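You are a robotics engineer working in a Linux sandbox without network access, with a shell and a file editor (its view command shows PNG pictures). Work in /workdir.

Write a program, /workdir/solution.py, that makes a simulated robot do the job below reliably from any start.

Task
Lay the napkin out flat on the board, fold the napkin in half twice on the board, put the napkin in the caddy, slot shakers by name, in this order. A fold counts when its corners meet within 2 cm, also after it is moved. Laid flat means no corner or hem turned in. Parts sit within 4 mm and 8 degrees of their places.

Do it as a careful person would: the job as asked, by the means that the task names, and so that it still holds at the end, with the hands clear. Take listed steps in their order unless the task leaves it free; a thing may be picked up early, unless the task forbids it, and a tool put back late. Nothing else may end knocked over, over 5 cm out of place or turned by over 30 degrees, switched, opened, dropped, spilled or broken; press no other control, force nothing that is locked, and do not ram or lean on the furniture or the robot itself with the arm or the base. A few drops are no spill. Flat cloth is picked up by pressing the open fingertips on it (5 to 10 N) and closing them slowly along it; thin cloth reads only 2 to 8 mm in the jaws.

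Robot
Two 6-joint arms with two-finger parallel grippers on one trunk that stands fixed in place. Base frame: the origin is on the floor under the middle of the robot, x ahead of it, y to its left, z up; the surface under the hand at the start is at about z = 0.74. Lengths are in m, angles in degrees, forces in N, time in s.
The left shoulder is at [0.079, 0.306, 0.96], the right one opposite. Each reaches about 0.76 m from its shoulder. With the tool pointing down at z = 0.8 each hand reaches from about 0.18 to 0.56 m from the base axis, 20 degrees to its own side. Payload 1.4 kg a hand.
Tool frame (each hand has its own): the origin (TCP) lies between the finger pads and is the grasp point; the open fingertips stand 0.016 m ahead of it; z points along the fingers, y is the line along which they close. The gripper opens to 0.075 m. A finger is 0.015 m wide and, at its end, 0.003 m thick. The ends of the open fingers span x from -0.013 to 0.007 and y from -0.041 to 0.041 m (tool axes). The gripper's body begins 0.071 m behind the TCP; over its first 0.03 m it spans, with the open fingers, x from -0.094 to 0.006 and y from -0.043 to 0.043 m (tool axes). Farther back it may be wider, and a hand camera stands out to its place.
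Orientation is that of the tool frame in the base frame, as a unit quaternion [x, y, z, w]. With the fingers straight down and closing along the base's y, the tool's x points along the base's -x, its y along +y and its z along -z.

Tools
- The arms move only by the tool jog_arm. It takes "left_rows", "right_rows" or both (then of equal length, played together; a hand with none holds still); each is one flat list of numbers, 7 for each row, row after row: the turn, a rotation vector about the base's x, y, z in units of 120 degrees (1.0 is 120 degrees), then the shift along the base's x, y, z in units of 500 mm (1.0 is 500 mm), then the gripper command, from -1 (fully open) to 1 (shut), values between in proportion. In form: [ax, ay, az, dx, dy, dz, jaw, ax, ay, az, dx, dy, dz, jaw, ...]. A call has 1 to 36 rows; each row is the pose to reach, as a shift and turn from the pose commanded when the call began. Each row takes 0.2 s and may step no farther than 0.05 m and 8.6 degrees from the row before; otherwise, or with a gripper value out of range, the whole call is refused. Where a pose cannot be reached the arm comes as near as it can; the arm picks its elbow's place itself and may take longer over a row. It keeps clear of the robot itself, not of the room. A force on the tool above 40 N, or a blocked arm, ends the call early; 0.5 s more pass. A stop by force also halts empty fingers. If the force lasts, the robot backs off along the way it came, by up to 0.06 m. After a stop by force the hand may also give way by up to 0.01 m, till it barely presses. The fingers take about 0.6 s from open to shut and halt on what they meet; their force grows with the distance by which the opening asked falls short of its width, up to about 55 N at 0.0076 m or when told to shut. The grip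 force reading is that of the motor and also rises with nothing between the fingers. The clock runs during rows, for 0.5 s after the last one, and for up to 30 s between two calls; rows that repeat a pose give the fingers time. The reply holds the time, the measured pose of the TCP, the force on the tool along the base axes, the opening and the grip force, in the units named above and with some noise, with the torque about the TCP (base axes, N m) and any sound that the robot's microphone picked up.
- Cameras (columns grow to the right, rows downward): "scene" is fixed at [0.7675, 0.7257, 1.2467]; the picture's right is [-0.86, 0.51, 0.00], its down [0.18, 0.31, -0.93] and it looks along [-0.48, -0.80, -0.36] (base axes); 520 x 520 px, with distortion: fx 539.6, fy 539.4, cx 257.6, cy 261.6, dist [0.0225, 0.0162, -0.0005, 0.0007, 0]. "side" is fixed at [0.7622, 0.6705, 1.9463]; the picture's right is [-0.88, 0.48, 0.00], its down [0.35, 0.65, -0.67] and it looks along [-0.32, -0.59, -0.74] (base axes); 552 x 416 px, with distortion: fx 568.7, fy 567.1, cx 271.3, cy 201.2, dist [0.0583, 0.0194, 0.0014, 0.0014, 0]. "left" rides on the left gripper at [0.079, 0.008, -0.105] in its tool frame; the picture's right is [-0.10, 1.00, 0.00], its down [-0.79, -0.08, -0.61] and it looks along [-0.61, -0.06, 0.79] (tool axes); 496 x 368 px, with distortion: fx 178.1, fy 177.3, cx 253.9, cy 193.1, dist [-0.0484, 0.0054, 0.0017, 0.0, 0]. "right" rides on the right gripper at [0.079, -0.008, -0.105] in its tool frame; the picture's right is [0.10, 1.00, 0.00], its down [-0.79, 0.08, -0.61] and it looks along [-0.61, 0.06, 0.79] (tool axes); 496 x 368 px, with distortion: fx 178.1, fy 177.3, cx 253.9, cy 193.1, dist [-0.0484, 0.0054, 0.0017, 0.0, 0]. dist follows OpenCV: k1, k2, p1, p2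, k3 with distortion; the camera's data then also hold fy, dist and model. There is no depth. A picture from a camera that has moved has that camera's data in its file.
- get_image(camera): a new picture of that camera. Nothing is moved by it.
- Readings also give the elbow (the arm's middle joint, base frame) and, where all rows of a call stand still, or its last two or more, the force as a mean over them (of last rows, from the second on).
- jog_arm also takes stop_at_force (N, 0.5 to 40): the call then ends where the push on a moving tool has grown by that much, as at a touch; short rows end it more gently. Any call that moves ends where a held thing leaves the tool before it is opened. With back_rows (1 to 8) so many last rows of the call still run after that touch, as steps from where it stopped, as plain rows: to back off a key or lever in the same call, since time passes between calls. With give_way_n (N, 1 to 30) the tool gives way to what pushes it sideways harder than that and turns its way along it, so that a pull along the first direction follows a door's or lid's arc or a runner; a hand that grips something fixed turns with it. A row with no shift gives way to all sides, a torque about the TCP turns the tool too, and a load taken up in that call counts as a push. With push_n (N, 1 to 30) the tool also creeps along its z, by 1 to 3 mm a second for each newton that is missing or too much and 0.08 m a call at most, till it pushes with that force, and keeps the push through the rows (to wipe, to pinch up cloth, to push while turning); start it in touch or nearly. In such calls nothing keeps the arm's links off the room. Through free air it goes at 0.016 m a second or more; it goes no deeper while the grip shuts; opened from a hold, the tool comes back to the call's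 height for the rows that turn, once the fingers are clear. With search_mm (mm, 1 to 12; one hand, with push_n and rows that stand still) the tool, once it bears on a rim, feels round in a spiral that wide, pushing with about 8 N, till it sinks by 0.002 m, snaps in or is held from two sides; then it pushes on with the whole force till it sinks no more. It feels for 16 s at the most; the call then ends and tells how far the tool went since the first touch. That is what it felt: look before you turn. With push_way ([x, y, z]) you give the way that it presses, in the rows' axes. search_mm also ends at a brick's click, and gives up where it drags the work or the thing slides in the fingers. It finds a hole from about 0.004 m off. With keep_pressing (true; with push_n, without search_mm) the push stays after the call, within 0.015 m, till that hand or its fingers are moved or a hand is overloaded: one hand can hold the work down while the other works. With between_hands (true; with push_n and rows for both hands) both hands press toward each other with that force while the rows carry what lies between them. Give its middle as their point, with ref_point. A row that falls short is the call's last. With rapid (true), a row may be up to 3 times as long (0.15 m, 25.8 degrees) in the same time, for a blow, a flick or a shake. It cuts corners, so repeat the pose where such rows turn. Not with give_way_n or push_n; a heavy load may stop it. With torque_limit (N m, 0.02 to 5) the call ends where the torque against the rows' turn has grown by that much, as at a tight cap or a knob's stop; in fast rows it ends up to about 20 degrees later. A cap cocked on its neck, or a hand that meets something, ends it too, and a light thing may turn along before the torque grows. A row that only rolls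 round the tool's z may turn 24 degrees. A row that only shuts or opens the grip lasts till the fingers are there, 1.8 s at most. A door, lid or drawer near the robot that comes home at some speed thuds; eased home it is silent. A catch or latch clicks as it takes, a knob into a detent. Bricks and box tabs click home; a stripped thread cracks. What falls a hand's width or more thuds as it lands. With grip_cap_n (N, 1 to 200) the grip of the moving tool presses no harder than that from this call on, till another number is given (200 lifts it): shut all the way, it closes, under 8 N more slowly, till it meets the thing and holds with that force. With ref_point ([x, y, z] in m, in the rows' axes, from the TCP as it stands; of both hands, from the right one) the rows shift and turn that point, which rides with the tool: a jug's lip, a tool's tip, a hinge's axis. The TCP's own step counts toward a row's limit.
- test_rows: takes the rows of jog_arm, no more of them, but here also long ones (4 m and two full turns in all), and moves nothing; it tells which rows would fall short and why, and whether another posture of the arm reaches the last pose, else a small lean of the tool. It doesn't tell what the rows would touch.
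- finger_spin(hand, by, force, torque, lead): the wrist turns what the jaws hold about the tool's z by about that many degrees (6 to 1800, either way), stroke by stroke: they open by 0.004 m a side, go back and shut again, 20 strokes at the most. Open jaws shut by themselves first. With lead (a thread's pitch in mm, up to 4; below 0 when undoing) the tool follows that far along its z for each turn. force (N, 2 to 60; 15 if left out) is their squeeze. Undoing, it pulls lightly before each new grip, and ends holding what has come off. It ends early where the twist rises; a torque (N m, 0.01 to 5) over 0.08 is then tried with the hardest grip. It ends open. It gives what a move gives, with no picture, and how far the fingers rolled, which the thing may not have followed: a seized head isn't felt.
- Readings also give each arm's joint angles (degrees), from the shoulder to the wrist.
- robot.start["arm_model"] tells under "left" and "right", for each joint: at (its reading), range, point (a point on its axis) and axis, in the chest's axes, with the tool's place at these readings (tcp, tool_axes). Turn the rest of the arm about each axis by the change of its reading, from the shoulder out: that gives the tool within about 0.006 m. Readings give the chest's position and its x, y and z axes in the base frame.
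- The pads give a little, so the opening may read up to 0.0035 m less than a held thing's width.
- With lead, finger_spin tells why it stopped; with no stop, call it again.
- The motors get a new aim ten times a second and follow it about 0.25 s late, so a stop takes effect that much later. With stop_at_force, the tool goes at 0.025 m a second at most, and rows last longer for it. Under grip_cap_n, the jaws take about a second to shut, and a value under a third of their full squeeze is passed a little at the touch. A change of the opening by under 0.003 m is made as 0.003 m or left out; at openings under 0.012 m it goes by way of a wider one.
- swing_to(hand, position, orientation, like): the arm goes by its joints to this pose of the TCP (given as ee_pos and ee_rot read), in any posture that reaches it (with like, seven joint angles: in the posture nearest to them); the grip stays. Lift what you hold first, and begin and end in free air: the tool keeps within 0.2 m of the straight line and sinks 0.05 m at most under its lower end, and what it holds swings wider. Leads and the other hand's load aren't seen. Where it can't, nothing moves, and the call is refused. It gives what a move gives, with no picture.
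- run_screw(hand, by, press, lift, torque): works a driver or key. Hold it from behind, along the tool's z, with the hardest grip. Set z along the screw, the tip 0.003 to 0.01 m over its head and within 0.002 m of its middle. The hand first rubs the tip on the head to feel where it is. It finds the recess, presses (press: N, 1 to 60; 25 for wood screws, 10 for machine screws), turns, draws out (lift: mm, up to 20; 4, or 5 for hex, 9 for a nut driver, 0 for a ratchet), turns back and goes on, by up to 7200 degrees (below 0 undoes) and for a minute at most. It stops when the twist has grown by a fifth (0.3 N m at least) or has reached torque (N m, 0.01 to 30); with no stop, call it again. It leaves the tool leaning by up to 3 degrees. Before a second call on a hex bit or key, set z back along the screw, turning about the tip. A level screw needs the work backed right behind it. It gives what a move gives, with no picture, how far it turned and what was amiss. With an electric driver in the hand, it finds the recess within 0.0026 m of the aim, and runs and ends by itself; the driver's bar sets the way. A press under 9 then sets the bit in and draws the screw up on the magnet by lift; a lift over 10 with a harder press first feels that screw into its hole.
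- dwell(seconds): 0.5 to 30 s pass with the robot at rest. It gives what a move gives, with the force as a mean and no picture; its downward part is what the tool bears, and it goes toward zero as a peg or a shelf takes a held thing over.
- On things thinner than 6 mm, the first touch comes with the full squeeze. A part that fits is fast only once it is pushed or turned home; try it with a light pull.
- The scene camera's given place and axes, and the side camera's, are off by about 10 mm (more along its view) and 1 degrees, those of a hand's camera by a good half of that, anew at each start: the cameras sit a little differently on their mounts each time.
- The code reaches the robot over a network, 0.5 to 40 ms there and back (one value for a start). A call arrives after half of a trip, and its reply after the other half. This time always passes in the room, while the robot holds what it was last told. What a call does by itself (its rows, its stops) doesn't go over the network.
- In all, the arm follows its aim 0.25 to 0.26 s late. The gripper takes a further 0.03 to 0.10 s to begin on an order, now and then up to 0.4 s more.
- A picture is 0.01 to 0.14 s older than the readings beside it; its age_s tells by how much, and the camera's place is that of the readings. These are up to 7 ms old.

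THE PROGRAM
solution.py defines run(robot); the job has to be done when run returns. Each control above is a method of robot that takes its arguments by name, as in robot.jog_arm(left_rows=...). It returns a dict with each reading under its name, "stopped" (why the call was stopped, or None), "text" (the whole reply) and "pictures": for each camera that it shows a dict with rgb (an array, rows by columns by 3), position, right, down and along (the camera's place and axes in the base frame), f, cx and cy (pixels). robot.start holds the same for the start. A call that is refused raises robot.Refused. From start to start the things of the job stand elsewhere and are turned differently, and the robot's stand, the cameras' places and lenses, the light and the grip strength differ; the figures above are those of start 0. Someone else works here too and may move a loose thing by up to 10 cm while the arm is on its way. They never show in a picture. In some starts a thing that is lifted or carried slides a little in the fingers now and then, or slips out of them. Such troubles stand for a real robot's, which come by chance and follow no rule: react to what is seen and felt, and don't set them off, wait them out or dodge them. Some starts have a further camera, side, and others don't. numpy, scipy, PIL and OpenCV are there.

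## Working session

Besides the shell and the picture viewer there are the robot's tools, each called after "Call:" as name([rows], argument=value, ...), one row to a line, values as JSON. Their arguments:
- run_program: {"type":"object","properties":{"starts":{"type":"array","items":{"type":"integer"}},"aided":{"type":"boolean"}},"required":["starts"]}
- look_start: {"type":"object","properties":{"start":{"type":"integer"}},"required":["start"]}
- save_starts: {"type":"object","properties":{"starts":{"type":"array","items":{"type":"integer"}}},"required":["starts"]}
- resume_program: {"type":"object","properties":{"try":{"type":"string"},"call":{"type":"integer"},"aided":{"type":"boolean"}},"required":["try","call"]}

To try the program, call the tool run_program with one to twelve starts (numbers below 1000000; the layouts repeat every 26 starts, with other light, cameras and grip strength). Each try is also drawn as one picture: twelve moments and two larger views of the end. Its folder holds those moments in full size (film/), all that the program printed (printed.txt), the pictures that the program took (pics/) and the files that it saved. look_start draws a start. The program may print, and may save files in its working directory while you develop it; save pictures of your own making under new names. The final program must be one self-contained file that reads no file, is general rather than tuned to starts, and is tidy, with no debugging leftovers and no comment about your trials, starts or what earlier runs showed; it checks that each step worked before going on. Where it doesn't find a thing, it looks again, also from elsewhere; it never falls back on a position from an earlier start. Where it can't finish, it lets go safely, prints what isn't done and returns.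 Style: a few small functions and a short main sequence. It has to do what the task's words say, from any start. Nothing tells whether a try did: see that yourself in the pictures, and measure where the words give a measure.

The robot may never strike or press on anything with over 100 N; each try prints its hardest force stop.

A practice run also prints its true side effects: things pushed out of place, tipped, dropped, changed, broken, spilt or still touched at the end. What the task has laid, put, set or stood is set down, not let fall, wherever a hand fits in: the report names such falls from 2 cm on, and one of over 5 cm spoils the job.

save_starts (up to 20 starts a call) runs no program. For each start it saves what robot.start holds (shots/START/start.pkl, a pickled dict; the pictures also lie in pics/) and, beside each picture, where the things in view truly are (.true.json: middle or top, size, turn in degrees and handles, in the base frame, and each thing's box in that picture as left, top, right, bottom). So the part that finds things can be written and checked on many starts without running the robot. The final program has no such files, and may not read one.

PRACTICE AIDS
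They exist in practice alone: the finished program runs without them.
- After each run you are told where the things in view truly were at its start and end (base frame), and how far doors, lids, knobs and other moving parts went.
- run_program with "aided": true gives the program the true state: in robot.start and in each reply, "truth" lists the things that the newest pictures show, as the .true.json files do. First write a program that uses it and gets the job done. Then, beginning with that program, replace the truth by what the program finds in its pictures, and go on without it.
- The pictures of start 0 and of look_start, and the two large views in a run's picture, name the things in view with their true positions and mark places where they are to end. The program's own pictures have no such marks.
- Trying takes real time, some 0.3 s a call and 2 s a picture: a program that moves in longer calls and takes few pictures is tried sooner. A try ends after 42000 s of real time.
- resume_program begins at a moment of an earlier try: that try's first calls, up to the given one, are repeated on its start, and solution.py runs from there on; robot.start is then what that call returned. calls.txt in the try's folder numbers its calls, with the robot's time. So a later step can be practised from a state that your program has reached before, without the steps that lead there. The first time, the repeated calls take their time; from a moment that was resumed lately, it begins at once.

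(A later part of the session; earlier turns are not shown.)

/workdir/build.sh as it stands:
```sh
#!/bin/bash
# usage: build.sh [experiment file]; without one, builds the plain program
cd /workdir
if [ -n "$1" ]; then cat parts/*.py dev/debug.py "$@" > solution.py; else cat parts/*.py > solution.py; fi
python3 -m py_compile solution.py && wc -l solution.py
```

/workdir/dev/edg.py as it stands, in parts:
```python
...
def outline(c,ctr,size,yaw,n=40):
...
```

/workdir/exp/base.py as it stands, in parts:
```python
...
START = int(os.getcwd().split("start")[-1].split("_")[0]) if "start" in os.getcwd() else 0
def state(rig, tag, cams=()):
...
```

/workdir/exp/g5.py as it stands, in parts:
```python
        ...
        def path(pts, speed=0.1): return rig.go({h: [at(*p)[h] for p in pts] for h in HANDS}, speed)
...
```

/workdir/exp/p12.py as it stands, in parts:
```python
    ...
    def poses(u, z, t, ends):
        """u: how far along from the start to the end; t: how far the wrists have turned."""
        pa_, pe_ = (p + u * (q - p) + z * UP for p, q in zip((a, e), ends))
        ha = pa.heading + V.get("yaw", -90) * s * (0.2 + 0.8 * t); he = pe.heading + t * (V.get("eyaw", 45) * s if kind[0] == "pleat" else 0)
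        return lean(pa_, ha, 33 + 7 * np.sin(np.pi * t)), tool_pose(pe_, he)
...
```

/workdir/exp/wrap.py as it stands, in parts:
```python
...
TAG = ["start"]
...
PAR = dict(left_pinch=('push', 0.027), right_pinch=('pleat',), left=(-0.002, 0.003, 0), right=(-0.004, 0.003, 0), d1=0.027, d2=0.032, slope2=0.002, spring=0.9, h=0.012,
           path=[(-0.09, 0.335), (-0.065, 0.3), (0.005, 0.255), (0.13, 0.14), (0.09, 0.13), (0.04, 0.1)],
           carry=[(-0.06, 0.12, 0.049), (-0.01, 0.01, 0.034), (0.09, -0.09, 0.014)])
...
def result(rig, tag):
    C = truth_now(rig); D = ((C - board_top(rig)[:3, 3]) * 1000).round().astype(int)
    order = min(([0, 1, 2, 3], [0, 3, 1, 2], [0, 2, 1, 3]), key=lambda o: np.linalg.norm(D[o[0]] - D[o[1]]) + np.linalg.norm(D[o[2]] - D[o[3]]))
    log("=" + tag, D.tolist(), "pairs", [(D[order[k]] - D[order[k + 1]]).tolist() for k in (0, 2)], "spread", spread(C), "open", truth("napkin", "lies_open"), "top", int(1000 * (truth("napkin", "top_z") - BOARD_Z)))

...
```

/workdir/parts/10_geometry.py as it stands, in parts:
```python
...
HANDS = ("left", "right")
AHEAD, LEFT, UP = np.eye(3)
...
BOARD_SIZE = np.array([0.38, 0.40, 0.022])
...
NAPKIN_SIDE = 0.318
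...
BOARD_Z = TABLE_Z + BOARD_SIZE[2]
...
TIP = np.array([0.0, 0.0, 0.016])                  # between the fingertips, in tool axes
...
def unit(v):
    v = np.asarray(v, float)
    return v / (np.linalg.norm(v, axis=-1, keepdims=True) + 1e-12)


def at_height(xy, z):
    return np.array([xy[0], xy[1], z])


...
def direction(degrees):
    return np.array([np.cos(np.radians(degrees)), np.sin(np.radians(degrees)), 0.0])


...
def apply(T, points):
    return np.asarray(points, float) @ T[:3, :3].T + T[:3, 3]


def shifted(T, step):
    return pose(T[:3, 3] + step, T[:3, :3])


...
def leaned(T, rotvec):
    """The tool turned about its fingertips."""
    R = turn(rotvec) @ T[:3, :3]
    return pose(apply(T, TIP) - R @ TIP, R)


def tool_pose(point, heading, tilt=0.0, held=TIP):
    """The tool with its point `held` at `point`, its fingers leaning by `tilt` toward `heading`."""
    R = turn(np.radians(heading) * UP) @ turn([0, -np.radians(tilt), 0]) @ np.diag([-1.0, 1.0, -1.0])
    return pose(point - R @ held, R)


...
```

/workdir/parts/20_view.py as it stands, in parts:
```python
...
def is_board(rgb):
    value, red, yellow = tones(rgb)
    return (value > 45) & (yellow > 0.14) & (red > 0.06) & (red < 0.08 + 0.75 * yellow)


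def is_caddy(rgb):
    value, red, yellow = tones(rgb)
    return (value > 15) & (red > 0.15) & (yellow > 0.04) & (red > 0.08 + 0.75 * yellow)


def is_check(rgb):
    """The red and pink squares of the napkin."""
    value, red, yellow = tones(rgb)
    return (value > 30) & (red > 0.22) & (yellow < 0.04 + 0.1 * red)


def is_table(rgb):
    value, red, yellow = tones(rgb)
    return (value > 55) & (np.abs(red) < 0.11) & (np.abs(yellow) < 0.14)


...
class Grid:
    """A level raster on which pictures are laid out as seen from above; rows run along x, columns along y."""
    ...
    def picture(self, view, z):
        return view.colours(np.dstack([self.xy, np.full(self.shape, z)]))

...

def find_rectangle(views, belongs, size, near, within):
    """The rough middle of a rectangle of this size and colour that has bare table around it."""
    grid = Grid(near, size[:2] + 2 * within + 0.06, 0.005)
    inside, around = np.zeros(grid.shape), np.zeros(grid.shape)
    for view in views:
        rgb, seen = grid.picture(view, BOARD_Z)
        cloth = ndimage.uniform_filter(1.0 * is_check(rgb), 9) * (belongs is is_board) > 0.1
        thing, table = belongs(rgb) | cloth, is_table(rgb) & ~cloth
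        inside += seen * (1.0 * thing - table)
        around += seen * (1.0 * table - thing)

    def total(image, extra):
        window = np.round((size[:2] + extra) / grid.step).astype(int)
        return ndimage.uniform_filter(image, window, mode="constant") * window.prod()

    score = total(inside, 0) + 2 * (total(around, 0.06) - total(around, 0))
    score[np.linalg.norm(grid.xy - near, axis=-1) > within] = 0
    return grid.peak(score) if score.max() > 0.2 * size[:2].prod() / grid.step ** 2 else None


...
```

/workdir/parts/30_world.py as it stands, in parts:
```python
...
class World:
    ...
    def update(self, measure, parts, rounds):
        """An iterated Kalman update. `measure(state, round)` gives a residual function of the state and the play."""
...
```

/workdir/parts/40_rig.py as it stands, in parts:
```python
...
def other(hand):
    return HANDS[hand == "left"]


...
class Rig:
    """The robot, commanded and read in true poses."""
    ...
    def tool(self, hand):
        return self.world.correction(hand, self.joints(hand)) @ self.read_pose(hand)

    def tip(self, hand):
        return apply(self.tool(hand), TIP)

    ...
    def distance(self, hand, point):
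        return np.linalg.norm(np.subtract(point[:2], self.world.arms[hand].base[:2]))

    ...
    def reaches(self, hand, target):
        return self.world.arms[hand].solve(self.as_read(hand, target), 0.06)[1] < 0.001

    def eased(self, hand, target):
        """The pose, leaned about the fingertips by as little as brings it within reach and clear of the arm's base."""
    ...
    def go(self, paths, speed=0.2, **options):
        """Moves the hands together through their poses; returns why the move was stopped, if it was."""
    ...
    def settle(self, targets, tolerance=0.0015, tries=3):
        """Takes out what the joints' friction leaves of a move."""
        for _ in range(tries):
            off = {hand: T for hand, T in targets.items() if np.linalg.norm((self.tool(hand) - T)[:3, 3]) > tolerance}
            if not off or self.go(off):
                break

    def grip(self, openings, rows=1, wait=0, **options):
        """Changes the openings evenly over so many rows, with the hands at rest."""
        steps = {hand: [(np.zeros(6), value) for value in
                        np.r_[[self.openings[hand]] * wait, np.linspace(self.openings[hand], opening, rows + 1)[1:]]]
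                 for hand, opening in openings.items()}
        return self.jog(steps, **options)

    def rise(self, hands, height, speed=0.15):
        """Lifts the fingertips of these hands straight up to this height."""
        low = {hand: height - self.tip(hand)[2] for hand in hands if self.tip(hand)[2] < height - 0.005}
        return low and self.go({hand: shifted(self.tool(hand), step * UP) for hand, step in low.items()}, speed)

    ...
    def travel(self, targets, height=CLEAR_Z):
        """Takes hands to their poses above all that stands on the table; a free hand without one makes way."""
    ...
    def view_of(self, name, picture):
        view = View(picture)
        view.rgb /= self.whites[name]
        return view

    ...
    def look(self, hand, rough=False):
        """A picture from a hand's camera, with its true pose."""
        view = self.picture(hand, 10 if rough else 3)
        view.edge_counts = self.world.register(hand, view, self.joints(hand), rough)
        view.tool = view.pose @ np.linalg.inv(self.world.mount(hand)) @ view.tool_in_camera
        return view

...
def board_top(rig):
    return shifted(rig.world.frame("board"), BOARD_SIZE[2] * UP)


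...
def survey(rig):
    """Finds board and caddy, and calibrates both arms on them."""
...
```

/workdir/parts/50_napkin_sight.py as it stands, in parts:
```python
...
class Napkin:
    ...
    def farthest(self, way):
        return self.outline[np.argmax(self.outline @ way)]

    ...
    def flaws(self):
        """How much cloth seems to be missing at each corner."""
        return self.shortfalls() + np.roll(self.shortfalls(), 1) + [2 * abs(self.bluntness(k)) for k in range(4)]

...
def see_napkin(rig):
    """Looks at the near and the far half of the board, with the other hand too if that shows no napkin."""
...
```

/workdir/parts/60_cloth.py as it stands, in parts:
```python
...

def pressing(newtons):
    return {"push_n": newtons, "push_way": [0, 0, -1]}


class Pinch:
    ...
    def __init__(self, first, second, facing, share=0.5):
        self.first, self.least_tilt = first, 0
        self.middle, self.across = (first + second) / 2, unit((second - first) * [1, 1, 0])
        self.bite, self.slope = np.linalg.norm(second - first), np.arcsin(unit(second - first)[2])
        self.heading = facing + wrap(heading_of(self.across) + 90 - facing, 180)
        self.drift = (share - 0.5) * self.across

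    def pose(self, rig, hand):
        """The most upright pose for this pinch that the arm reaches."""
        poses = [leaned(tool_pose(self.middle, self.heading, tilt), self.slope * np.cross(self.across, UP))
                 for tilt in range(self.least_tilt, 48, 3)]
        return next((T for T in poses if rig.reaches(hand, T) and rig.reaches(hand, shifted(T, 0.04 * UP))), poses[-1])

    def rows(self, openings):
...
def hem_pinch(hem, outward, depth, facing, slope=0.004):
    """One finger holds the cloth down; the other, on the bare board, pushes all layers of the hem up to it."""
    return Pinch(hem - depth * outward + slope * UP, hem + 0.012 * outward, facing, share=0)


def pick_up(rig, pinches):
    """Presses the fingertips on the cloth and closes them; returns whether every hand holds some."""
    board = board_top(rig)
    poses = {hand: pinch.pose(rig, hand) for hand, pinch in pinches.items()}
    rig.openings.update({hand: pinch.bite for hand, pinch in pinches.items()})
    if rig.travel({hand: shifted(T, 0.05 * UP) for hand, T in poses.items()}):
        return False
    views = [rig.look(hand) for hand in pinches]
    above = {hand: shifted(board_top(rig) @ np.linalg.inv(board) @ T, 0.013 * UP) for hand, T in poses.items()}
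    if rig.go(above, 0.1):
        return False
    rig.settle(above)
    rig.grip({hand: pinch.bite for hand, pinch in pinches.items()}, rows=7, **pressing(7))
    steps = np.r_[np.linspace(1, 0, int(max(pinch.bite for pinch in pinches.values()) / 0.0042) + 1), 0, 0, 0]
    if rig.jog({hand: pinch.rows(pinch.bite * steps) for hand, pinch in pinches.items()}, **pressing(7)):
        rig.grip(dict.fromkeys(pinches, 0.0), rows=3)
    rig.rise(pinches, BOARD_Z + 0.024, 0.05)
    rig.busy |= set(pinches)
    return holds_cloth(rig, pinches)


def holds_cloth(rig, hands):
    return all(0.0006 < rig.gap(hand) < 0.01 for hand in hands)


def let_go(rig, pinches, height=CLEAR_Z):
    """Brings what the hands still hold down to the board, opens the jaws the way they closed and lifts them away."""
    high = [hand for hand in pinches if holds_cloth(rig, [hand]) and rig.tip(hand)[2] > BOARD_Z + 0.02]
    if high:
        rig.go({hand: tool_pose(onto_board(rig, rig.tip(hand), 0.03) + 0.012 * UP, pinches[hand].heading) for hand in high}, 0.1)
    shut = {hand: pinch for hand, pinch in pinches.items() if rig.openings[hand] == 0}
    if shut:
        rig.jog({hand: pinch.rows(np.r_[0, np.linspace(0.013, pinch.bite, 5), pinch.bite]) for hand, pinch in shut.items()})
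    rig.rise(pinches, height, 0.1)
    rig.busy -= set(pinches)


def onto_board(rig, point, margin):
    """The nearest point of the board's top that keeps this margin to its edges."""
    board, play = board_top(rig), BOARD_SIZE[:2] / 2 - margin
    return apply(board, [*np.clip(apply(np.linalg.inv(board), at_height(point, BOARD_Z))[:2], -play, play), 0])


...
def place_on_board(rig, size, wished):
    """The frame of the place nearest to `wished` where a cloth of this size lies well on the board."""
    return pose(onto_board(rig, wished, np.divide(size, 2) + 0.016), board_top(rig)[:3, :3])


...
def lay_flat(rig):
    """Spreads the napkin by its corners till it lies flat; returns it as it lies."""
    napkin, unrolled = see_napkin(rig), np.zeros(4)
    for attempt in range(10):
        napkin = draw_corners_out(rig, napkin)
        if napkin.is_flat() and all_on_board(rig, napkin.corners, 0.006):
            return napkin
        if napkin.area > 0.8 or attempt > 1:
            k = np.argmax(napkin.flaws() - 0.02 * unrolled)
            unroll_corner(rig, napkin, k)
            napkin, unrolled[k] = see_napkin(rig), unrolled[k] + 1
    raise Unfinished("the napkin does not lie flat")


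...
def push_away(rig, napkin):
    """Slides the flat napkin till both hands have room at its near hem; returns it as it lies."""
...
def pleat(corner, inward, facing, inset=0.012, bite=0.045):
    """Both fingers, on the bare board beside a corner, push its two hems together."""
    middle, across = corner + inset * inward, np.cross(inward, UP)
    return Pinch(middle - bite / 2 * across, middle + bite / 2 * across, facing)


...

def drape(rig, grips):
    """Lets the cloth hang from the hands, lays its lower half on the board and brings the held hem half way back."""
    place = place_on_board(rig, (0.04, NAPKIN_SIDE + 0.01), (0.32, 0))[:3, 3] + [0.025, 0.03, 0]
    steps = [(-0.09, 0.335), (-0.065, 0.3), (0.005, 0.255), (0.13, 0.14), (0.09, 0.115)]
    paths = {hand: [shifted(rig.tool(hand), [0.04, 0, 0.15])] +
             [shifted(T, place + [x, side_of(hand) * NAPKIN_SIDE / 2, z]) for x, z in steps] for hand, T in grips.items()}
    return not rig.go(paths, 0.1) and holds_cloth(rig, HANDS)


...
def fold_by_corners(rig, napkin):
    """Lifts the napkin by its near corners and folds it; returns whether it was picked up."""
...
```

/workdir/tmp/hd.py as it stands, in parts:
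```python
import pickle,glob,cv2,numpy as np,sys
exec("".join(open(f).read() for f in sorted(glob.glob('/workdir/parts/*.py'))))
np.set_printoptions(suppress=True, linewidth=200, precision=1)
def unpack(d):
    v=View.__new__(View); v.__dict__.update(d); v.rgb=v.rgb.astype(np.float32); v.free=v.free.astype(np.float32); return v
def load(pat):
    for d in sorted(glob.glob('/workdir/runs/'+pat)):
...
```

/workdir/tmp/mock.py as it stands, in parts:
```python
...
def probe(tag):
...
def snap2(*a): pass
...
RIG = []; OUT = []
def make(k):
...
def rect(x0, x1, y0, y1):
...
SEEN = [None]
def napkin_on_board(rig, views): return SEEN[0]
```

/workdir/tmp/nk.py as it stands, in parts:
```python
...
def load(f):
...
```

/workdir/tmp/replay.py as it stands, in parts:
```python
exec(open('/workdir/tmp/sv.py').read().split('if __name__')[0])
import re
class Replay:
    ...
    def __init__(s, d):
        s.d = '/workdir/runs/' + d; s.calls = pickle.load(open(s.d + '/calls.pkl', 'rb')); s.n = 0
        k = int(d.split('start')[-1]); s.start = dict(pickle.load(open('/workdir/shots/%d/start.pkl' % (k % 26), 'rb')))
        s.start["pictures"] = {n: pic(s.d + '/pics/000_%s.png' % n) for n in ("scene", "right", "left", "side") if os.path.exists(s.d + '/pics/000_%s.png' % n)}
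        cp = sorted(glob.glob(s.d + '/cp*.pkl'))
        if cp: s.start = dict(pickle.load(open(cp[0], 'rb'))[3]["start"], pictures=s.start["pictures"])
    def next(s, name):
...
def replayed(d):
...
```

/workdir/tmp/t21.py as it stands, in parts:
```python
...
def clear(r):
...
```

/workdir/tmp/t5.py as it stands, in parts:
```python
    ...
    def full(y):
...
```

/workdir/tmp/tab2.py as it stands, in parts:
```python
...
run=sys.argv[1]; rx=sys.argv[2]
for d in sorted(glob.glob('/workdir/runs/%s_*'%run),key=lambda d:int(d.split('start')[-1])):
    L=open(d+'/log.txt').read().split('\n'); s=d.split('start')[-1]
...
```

View /workdir/tmp/m.png

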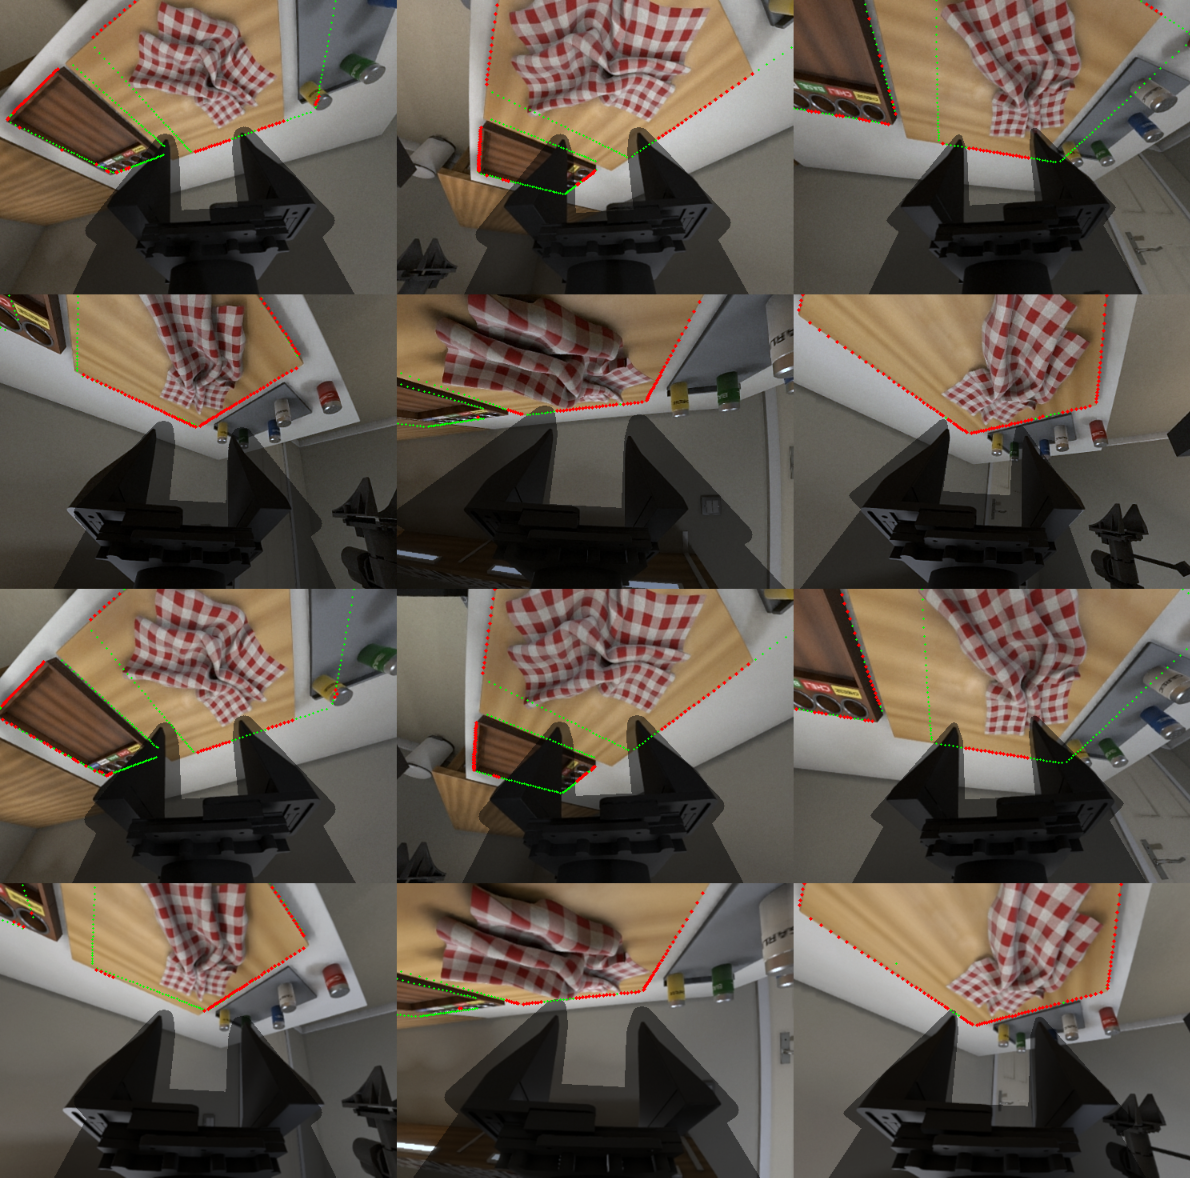

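```bash
cd /workdir && python3 - <<'EOF'
p='parts/20_view.py'; s=open(p).read()
old=s[s.index('def find_rectangle'):s.index('    def total(image, extra)')]
new='''def find_rectangle(views, belongs, size, near, within):
    """The rough middle of a rectangle of this size and colour that has other colours around it."""
    grid = Grid(near, size[:2] + 2 * within + 0.06, 0.005)
    evidence = np.zeros(grid.shape)
    for view in views:
        rgb, seen = grid.picture(view, BOARD_Z)
        cloth = ndimage.uniform_filter(1.0 * is_check(rgb), 9) * (belongs is is_board) > 0.1
        known = is_table(rgb) | is_board(rgb) | is_caddy(rgb)
        steepness = unit(view.place - at_height(near, BOARD_Z))[2]
        evidence += seen * steepness ** 2 * np.where(belongs(rgb) | cloth, 1.0, -1.0 * known)

'''
s=s.replace(old,new)
s=s.replace('''    def total(image, extra):
        window = np.round((size[:2] + extra) / grid.step).astype(int)
        return ndimage.uniform_filter(image, window, mode="constant") * window.prod()

    score = total(inside, 0) + 2 * (total(around, 0.06) - total(around, 0))
''','''    def total(extra):
        window = np.round((size[:2] + extra) / grid.step).astype(int)
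        return ndimage.uniform_filter(evidence, window, mode="constant") * window.prod()

    score = total(0) - 2 * (total(0.06) - total(0))
''').replace("score.max() > 0.2 * size[:2].prod()","score.max() > 0.1 * size[:2].prod()")
open(p,'w').write(s)
EOF
cat > tmp/ev_sv.py <<'EOF'
exec(open('/workdir/tmp/replay.py').read().split('if __name__')[0])
np.set_printoptions(precision=0)
class Stop(Exception): pass
def lk(*a,**k): raise Stop
Rig.look=lk; _pr=place_roughly
def place_roughly(rig,views):
    r=_pr(rig,views); out.append((rig.world.state[[40,41,43,44]]-T)*1000 if r else np.full(4,999.)); return r
E=[]
for d in sorted(sum((glob.glob('/workdir/runs/%s_*'%r) for r in sys.argv[1].split(',')),[])):
    if not os.path.exists(d+'/calls.pkl') or not glob.glob(d+'/cp*.pkl'): continue
    k=int(d.split('start')[-1]); th={}
    for f in glob.glob('/workdir/shots/%d/pics/*.true.json'%(k%26)):
        for t in json.load(open(f))['things']: th.setdefault(t['name'],t)
    c=np.array(th['caddy'].get('top',th['caddy'].get('centre'))); c[0]+=0.036*('top' in th['caddy']); b=th['board'].get('top',th['board'].get('centre')); T=np.r_[b[:2],c[:2]]
    out=[]
    try: survey(replayed(d.split('/')[-1]))
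    except Stop: pass
    except Exception as e: print(d,repr(e)[:80]); continue
    E.append((out[0],out[-1]))
    if np.abs(out[-1]).max()>35: print(d.split('/')[-1],k%26,*out)
E=np.array(E); print(len(E),'mean',E.mean(0),'max',np.abs(E).max(0))
EOF
time python3 tmp/ev_sv.py 093,094,098,105,088,089,090 2>&1 | tail -30
```

```text
Traceback (most recent call last):
  File "/workdir/tmp/ev_sv.py", line 1, in <module>
    exec(open('/workdir/tmp/replay.py').read().split('if __name__')[0])
    ~~~~^^^^^^^^^^^^^^^^^^^^^^^^^^^^^^^^^^^^^^^^^^^^^^^^^^^^^^^^^^^^^^^
  File "<string>", line 1
    exec(open('/workdir/tmp/sv.py').read().split('
                                                 ^
SyntaxError: unterminated string literal (detected at line 1)
real	0m0.031s
user	0m0.029s
sys	0m0.004s
```

```bash
cd /workdir && sed -i "1s/.*/exec(open('\/workdir\/tmp\/replay.py').read().split('\\\\nif __name__')[0])/" tmp/ev_sv.py && head -1 tmp/ev_sv.py && time python3 tmp/ev_sv.py 093,094,098,105,088,089,090 2>&1 | tail -30
```

```text
exec(open('/workdir/tmp/replay.py').read().split('\nif __name__')[0])
/workdir/runs/089_start11 KeyError('start')
/workdir/runs/090_start11 KeyError('start')
/workdir/runs/094_start10 KeyError('start')
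/workdir/runs/094_start12 KeyError('start')
/workdir/runs/094_start13 KeyError('start')
/workdir/runs/094_start14 KeyError('start')
/workdir/runs/094_start2 KeyError('start')
/workdir/runs/094_start21 KeyError('start')
/workdir/runs/094_start5 KeyError('start')
/workdir/runs/094_start7 KeyError('start')
/workdir/runs/094_start9 KeyError('start')
098_start1198 2 [18.  0. 19.  2.] [ 22. -11.  38.  16.]
105_start1908 10 [ 5. 14. -1. 14.] [15. 22. -6. 37.]
24 mean [[ 0.  5. -6. 12.]
 [15. -5. 16.  4.]] max [[18. 23. 22. 40.]
 [23. 28. 38. 37.]]
real	0m13.343s
user	0m12.252s
sys	0m0.980s
```

```bash
cd /workdir && sed -i 's/if cp: s.start = dict(pickle.load(open(cp\[0\], .rb.))\[3\]\["start"\], pictures=s.start\["pictures"\])/if cp: s.start = dict(pickle.load(open(cp[0], "rb"))[3].get("start") or s.start, pictures=s.start["pictures"])/' tmp/replay.py && time python3 tmp/ev_sv.py 070,071,072,073,074,075,076,077,078,079,080,081,082,083,084,085,086,087,093,094,095,096,097,099,100,101,102,103 2>&1 | tail -30; cat > tmp/ev_sv0.py <<'EOF'
exec(open('/workdir/tmp/hd.py').read())
import json
class R0: pass
E=[]
for k in range(26):
    r=R0(); r.start=pickle.load(open(f'/workdir/shots/{k}/start.pkl','rb')); rig=Rig(r); th={}
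    for f in glob.glob('/workdir/shots/%d/pics/*.true.json'%k):
        for t in json.load(open(f))['things']: th.setdefault(t['name'],t)
    c=np.array(th['caddy'].get('top',th['caddy'].get('centre'))); c[0]+=0.036*('top' in th['caddy']); b=th['board'].get('top',th['board'].get('centre')); T=np.r_[b[:2],c[:2]]
    ok=place_roughly(rig,[rig.view_of(n,p) for n,p in r.start["pictures"].items()]); print(k,ok,((rig.world.state[[40,41,43,44]]-T)*1000).round(),end='; ')
EOF
python3 tmp/ev_sv0.py
```

```text
/workdir/runs/070_start14 AttributeError("'int' object has no attribute 'max'")
/workdir/runs/071_start5 AttributeError("'int' object has no attribute 'max'")
/workdir/runs/072_start9 AttributeError("'int' object has no attribute 'max'")
/workdir/runs/073_start9 AttributeError("'int' object has no attribute 'max'")
/workdir/runs/074_start14 AttributeError("'int' object has no attribute 'max'")
/workdir/runs/075_start9 AttributeError("'int' object has no attribute 'max'")
/workdir/runs/076_start14 AttributeError("'int' object has no attribute 'max'")
/workdir/runs/077_start11 AttributeError("'int' object has no attribute 'max'")
/workdir/runs/078_start14 AttributeError("'int' object has no attribute 'max'")
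/workdir/runs/079_start14 AttributeError("'int' object has no attribute 'max'")
/workdir/runs/080_start14 AttributeError("'int' object has no attribute 'max'")
/workdir/runs/081_start14 AttributeError("'int' object has no attribute 'max'")
/workdir/runs/082_start14 AttributeError("'int' object has no attribute 'max'")
/workdir/runs/083_start14 AttributeError("'int' object has no attribute 'max'")
/workdir/runs/084_start14 AttributeError("'int' object has no attribute 'max'")
/workdir/runs/085_start14 AttributeError("'int' object has no attribute 'max'")
/workdir/runs/086_start11 AttributeError("'int' object has no attribute 'max'")
094_start10 10 [ 7. 24. -4. 34.] [24. 39.  8. 39.]
097_start912 2 [-12.  15. -16.  17.] [ 25. -17.  36.   0.]
69 mean [[ 0.  7. -5. 14.]
 [14. -9. 19. -0.]] max [[20. 29. 24. 41.]
 [27. 39. 36. 39.]]
0 True [10. 14. -9. 22.]; 1 True [-4. 10.  4. 30.]; 2 True [ -3. -29.   8. -17.]; 3 True [ 8.  3.  7. 20.]; 4 True [-9. 17. -4. 22.]; 5 True [13. -4.  8.  5.]; 6 True [-1. -8. -6. 16.]; 7 True [ 2.  9.  2. 39.]; 8 True [-1.  7. -5.  7.]; 9 True [ 5. -7. -3.  5.]; 10 True [ 7. 24. -4. 34.]; 11 True [-1. -2. -6. 19.]; 12 True [ 4.  6. -6. 11.]; 13 True [  8.   3. -16.   8.]; 14 True [-4.  1.  4. 38.]; 15 True [ 3. -5. -1.  2.]; 16 True [ -3.   8. -15.   9.]; 17 True [19. 19. 23. 28.]; 18 True [-1.  2. -4.  7.]; 19 True [12. 20. 17. 20.]; 20 True [-8. 13. -7. 27.]; 21 True [ 9.  2.  7. 14.]; 22 True [13. 14. 16. 23.]; 23 True [-6. 20. 11. 33.]; 24 True [-2. -9. 12.  1.]; 25 True [-19.  -5. -21.   3.]; 
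real	0m29.823s
user	0m27.328s
sys	0m2.098s
```

```bash
cd /workdir && python3 - <<'EOF'
p='parts/60_cloth.py'; s=open(p).read()
s=s.replace('''        return next((T for T in poses if rig.reaches(hand, T) and rig.reaches(hand, shifted(T, 0.04 * UP))), poses[-1])''',
'''        return next((T for T in poses if rig.reaches(hand, T) and rig.reaches(hand, shifted(T, 0.04 * UP))),
                    rig.eased(hand, poses[0]))''')
s=s.replace("def pick_up(rig, pinches):","def pick_up(rig, pinches, height=0.024):").replace("rig.rise(pinches, BOARD_Z + 0.024, 0.05)","rig.rise(pinches, BOARD_Z + height, 0.05)")
s=s.replace('''    high = [hand for hand in pinches if holds_cloth(rig, [hand]) and rig.tip(hand)[2] > BOARD_Z + 0.02]
    if high:
        rig.go({hand: tool_pose(onto_board(rig, rig.tip(hand), 0.03) + 0.012 * UP, pinches[hand].heading) for hand in high}, 0.1)
''','''    high = [hand for hand in pinches if holds_cloth(rig, [hand]) and rig.tip(hand)[2] > BOARD_Z + 0.045]
    if high:
        rig.go({hand: shifted(rig.tool(hand), onto_board(rig, rig.tip(hand), 0.03) + 0.012 * UP - rig.tip(hand)) for hand in high}, 0.1)
''')
s=s.replace("k = np.argmax(napkin.flaws() - 0.02 * unrolled)","k = np.argmax(napkin.flaws() + SOFT_CORNERS - 0.012 * unrolled)")
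s=s.replace('''def pressing(newtons):''','''SOFT_CORNERS = np.array([0, 0.025, 0, 0.02])       # the weave lets two opposite corners tuck under more easily


def pressing(newtons):''')
s=s.replace('''    place = place_on_board(rig, (0.04, NAPKIN_SIDE + 0.01), (0.32, 0))[:3, 3] + [0.025, 0.03, 0]
''','''    place = strip_place(rig) + [0.025, 0.02, 0]
''')
s=s.replace('''def drape(rig, grips):''','''def page_side(rig):
    """The second fold turns the end that is nearer to the robot's middle: 1 for the right end, -1 for the left."""
    return 1 if board_top(rig)[1, 3] >= 0 else -1


def strip_place(rig):
    """Where the middle of the open side is to lie after the first fold: with one corner in reach of the hand across."""
    middle, side = board_top(rig)[:3, 3], page_side(rig)
    x = max(middle[0] - BOARD_SIZE[0] / 2 + 0.036, 0.32)
    least = 0.45 - np.sqrt(0.47 ** 2 - (x - 0.05) ** 2)
    return np.array([x, middle[1] + side * np.clip(least - side * middle[1], -0.01, 0.04), BOARD_Z])


def drape(rig, grips):''')
open(p,'w').write(s)
EOF
cat > exp/p13.py <<'EOF'
VERTEX = TIP + [0.014, 0, -0.003]
def fold_again(rig, strip, V):
    """s = 1: the right end goes onto the left one."""
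    s = page_side(rig)
    near_hand = "left" if s > 0 else "right"; far_hand = other(near_hand)
    C = strip.corners
    A0, E0, A1, E1 = (C[2], C[3], C[1], C[0]) if s > 0 else (C[1], C[0], C[2], C[3])
    along = unit(A1 - A0 + E1 - E0); ahead = s * np.cross(along, UP)
    pa = pleat(A0, unit(along + ahead), 45 * s, *V.get("A", (0.012, 0.045)))
    kind = V.get("E", ("hem", 0.026, 0.018))
    if kind[0] == "pleat": pe = pleat(E0, unit(along - ahead), -45 * s, *kind[1:])
    else:
        q = strip.outline[np.linalg.norm(strip.outline - (E0 + kind[2] * unit(A0 - E0)), axis=1).argmin()]
        pe = hem_pinch(q, -along, kind[1], 0, 0.002)
    pinches = {near_hand: pa, far_hand: pe}
    held = lambda p: at_height(p.middle + p.drift * p.bite, BOARD_Z)
    def lean(point, heading, angle, toward):
        return leaned(tool_pose(point, heading), np.cross(direction(s * toward), UP) * np.radians(angle))
    if not pick_up(rig, {near_hand: pa}, 0.01): return let_go(rig, {near_hand: pa})
    probe("heldA")
    a, e = held(pa), held(pe)
    rig.go({near_hand: lean(a + 0.01 * UP, pa.heading, 30, -25)}, 0.1)
    if not pick_up(rig, {far_hand: pe}, 0.012): return let_go(rig, pinches)
    probe("heldE"); snap2("heldE", far_hand)
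    yaw, beta, toward = V.get("end", (0, 40, -60))
    def turned(t):
        return lean(np.zeros(3), pa.heading + s * yaw * t, 30 + (beta - 30) * t, -25 + (toward + 25) * t), tool_pose(np.zeros(3), pe.heading + s * t * (90 if kind[0] == "pleat" else 0))
    def move(steps, speed=0.1):
        return rig.go({hand: [shifted(turned(t)[k], P[k] + z * UP) for P, z, t in steps] for k, hand in enumerate((near_hand, far_hand))}, speed)
    drag = next((d for d in np.arange(0.03, 0.15, 0.01) if rig.distance(far_hand, E1 - d * along) < 0.56), 0.15)
    start = np.array([a, e]); fold = start + (((A1 - drag * along - start) @ along - NAPKIN_SIDE / 2))[:, None] * along
    h = V.get("h", 0.15); log("flip", s, "drag", round(drag, 2))
    mix = lambda P, Q, u: P + u * (Q - P)
    move([(mix(start, fold, 0.15), 0.07, 0), (mix(start, fold, 0.5), 0.12, 0.2), (fold, h, 0.5), (fold + 0.02 * along, h - 0.003, 0.6)]); probe("top2")
    seen = napkin_on_board(rig, [rig.look(hand) for hand in HANDS])
    A1, E1 = seen.farthest(unit(along - ahead)), seen.farthest(unit(along + ahead)); log("lower", ((np.array([A1, E1]) - board_top(rig)[:3, 3])[:, :2] * 1000).round().tolist())
    vertex = turned(1)[0][:3, :3] @ (VERTEX - TIP) * [1, 1, 0]
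    end = np.array([A1 + 0.003 * (ahead - along) - vertex, E1 - 0.018 * ahead - 0.008 * along])
    zr = V.get("z", 0.013)
    move([(mix(fold, end, u), z, t) for u, z, t in ((0.45, h - 0.022, 0.85), (0.72, 0.095, 1), (0.92, 0.05, 1), (0.98, 0.035, 1))], 0.08); probe("low")
    rig.go({far_hand: shifted(turned(1)[1], end[1] + 0.014 * UP)}, 0.05); probe("downE"); snap2("downE", far_hand)
    rig.grip({far_hand: 0.04}, rows=4); rig.busy.discard(far_hand)
    rig.travel({}); rig.look(near_hand); probe("freeE")
    T = rig.eased(near_hand, shifted(turned(1)[0], end[0] + zr * UP))
    rig.go({near_hand: T}, 0.05); rig.settle({near_hand: T}); probe("downA"); snap2("downA", near_hand); log("lean", round(np.degrees(np.arccos(-T[2, 2]))), "vertex", (apply(np.linalg.inv(rig.tool(near_hand)), truth("napkin", "own_corners")[[0, 3] if s > 0 else [1, 2]]) * 1000).round().tolist())
    rig.grip({near_hand: 0.025}, rows=3); probe("opened")
    rig.go({near_hand: shifted(T, -0.05 * T[:3, 2])}, 0.08); rig.busy.clear()
VARIANTS = {2082: dict(), 2108: dict(end=(35, 35, -60)), 2134: dict(end=(-45, 40, -80)), 2160: dict(end=(0, 55, -55)), 2186: dict(z=0.032), 2212: dict(end=(35, 35, -60), z=0.032), 2238: dict(end=(-90, 25, -45), E=("pleat", 0.016, 0.052)),
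            2264: dict(end=(0, 25, -30), E=("hem", 0.022, 0.015)), 1963: dict(), 1931: dict(end=(35, 35, -60)), 1962: dict(end=(-45, 40, -80), z=0.028), 1960: dict(end=(0, 55, -55), z=0.025)}
def experiment(robot):
    V = VARIANTS[START]; PAR.update(V.get("p", {})); log("V", V); CAP[0] = 220
    rig = Rig(robot); survey(rig); RIG[:] = [rig]
    n = lay_flat(rig); log("FLAT"); CAP[0] = 350
    while not fold_by_corners(rig, push_away(rig, n)): n = lay_flat(rig)
    TAG[0] = "strip"; n = see_napkin(rig); result(rig, "strip"); log("wished", ((strip_place(rig) - board_top(rig)[:3, 3]) * 1000).round())
    TAG[0] = "fold2"; fold_again(rig, n, V); TAG[0] = "square"; n = see_napkin(rig); result(rig, "square")
EOF
cat > tmp/mk12.py <<'EOF'
exec(open('/workdir/tmp/mock.py').read())
exec(open('/workdir/exp/p13.py').read())
def truth(*a): return np.zeros((4,3))
def log(*a):
    if a[0]=="flip":
        s=a[1]; y = p[1] + s * (0.158 - a[3]); SEEN[0] = rect(p[0], p[0] + 0.15, *sorted([y, y - s * 0.15])); OUT.append("drag %.2f"%a[3])
for k in map(int, sys.argv[2:]):
    rig = make(k); V = eval("dict(%s)" % sys.argv[1]); B = board_top(rig)[:3, 3]
    p = strip_place(rig)
    strip = rect(p[0], p[0] + 0.15, p[1] - 0.158, p[1] + 0.158)
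    fold_again(rig, strip, V); print(k, B[:2], p[:2], "%.0fs" % rig.robot.t, *OUT[:-1])
EOF
python3 tmp/mk12.py '' 2 13 10 7 5 12 1 15 14 4; python3 tmp/mk12.py 'end=(35,35,-60)' 2 7;python3 tmp/mk12.py 'end=(-45,40,-80)' 2 12; python3 tmp/mk12.py 'end=(0,55,-55)' 2 10; python3 -c "print([s%26 for s in (1963,1931,1962,1960)])"
```

```text
2 [0.515 0.082] [0.361 0.098] 40s heldA[l0 r0] heldE[l30 r7] drag 0.15 top2[l36 r15] low[l40 r24] downE[l40 r24] freeE[l40 r0] downA[l40 r0]
13 [ 0.44 -0.26] [ 0.32 -0.25] 39s heldA[l0 r0] heldE[l24!25 r30] drag 0.15 top2[l27 r36] low[l42 r40] downE[l42 r40] freeE[l0 r40] downA[l0 r40]
10 [ 0.408 -0.11 ] [ 0.32 -0.1 ] 38s heldA[l0 r0] heldE[l3 r30] drag 0.15 top2[l9 r36] low[l18 r40] downE[l18 r40] freeE[l0 r40] downA[l0 r40]
7 [ 0.409 -0.005] [ 0.32  -0.045] 38s heldA[l0 r0] heldE[l3 r30] drag 0.12 top2[l6 r36] low[l12 r40] downE[l12 r40] freeE[l0 r40] downA[l0 r40]
5 [0.359 0.344] [0.32  0.334] 42s heldA[l0 r0] heldE[l30 r49!74] drag 0.15 top2[l36 r39] low[l40 r63] downE[l40 r66] freeE[l40 r0] downA[l40 r0]
12 [ 0.509 -0.205] [ 0.355 -0.195] 39s heldA[l0 r0] heldE[l21 r30] drag 0.15 top2[l24 r36] low[l36 r40] downE[l39 r40] freeE[l0 r40] downA[l0 r40]
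1 [ 0.502 -0.015] [ 0.348 -0.055] 37s heldA[l0 r0] heldE[l3 r30] drag 0.15 top2[l9 r36] low[l15 r40] downE[l15 r40] freeE[l0 r40] downA[l0 r40]
15 [ 0.495 -0.008] [ 0.341 -0.048] 37s heldA[l0 r0] heldE[l3 r30] drag 0.15 top2[l6 r36] low[l12 r40] downE[l12 r40] freeE[l0 r40] downA[l0 r40]
14 [0.402 0.197] [0.32  0.187] 40s heldA[l0 r0] heldE[l30 r12] drag 0.15 top2[l36 r18] low[l40 r30] downE[l40 r30] freeE[l40 r0] downA[l40 r0]
4 [ 0.344 -0.21 ] [ 0.32 -0.2 ] 39s heldA[l0 r0] heldE[l12 r30] drag 0.15 top2[l21 r36] low[l33 r40] downE[l33 r40] freeE[l0 r40] downA[l0 r40]
2 [0.515 0.082] [0.361 0.098] 40s heldA[l0 r0] heldE[l30 r7] drag 0.15 top2[l33 r15] low[l35 r24] downE[l35 r24] freeE[l35 r0] downA[l35 r0]
7 [ 0.409 -0.005] [ 0.32  -0.045] 38s heldA[l0 r0] heldE[l3 r30] drag 0.12 top2[l6 r33] low[l12 r35] downE[l12 r35] freeE[l0 r35] downA[l0 r35]
2 [0.515 0.082] [0.361 0.098] 40s heldA[l0 r0] heldE[l30 r7] drag 0.15 top2[l36 r15] low[l40 r24] downE[l40 r24] freeE[l40 r0] downA[l40 r0]
12 [ 0.509 -0.205] [ 0.355 -0.195] 39s heldA[l0 r0] heldE[l21 r30] drag 0.15 top2[l24 r36] low[l36 r40] downE[l39 r40] freeE[l0 r40] downA[l0 r40]
2 [0.515 0.082] [0.361 0.098] 40s heldA[l0 r0] heldE[l30 r7] drag 0.15 top2[l45 r15] low[l55 r24] downE[l55 r24] freeE[l55 r0] downA[l55 r0]
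10 [ 0.408 -0.11 ] [ 0.32 -0.1 ] 38s heldA[l0 r0] heldE[l3 r30] drag 0.15 top2[l9 r45] low[l18 r55] downE[l18 r55] freeE[l0 r55] downA[l0 r55]
[13, 7, 12, 10]
```

```bash
cd /workdir && python3 - <<'EOF'
p='parts/60_cloth.py'; s=open(p).read()
s=s.replace('''        poses = [leaned(tool_pose(self.middle, self.heading, tilt), self.slope * np.cross(self.across, UP))
                 for tilt in range(self.least_tilt, 48, 3)]''','''        slide = 0.00025 * direction(self.heading)           # how far pressed fingers slide for each degree of tilt
        poses = [leaned(tool_pose(self.middle - tilt * slide, self.heading, tilt), self.slope * np.cross(self.across, UP))
                 for tilt in range(0, 48, 3)]''').replace("self.first, self.least_tilt = first, 0","self.first = first")
open(p,'w').write(s)
p='exp/p13.py'; s=open(p).read()
s=s.replace('''    else:
        q =''','''    elif kind[0] == "push": pe = hem_pinch(E0, unit(ahead - along), kind[1], 45 * s, 0.002)
    else:
        q =''').replace('V.get("E", ("hem", 0.026, 0.018))','V.get("E", ("push", 0.032))').replace('(90 if kind[0] == "pleat" else 0)','{"pleat": 90, "push": -45, "hem": 0}[kind[0]]')
s=s.replace('drag = next((d for d in np.arange(0.03, 0.15, 0.01) if rig.distance(far_hand, E1 - d * along) < 0.56), 0.15)','drag = 0.14')
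s=s.replace("2082: dict(),","2082: dict(E=HEM),").replace("2160: dict(end=(0, 55, -55))","2160: dict(end=(0, 55, -55), E=HEM)").replace("1931: dict(end=(35, 35, -60))","1931: dict(end=(35, 35, -60), E=HEM)").replace("VARIANTS =",'HEM = ("hem", 0.026, 0.018)\nVARIANTS =')
open(p,'w').write(s)
EOF
python3 tmp/mk12.py '' 2 13 5 12; ./build.sh exp/base.py exp/wrap.py exp/p13.py
```

```text
2 [0.515 0.082] [0.361 0.098] 40s heldA[l0 r0] heldE[l30 r9] drag 0.14 top2[l36 r18] low[l40 r24] downE[l40 r24] freeE[l40 r0] downA[l40 r0]
13 [ 0.44 -0.26] [ 0.32 -0.25] 39s heldA[l0 r0] heldE[l21 r30] drag 0.14 top2[l30 r36] low[l45 r40] downE[l45 r40] freeE[l0 r40] downA[l0 r40]
5 [0.359 0.344] [0.32  0.334] 42s heldA[l0 r0] heldE[l30 r33] drag 0.14 top2[l36 r42] low[l40 r69] downE[l40 r72] freeE[l40 r0] downA[l40 r0]
12 [ 0.509 -0.205] [ 0.355 -0.195] 39s heldA[l0 r0] heldE[l18 r30] drag 0.14 top2[l27 r36] low[l39 r40] downE[l39 r40] freeE[l0 r40] downA[l0 r40]
1569 solution.py
```

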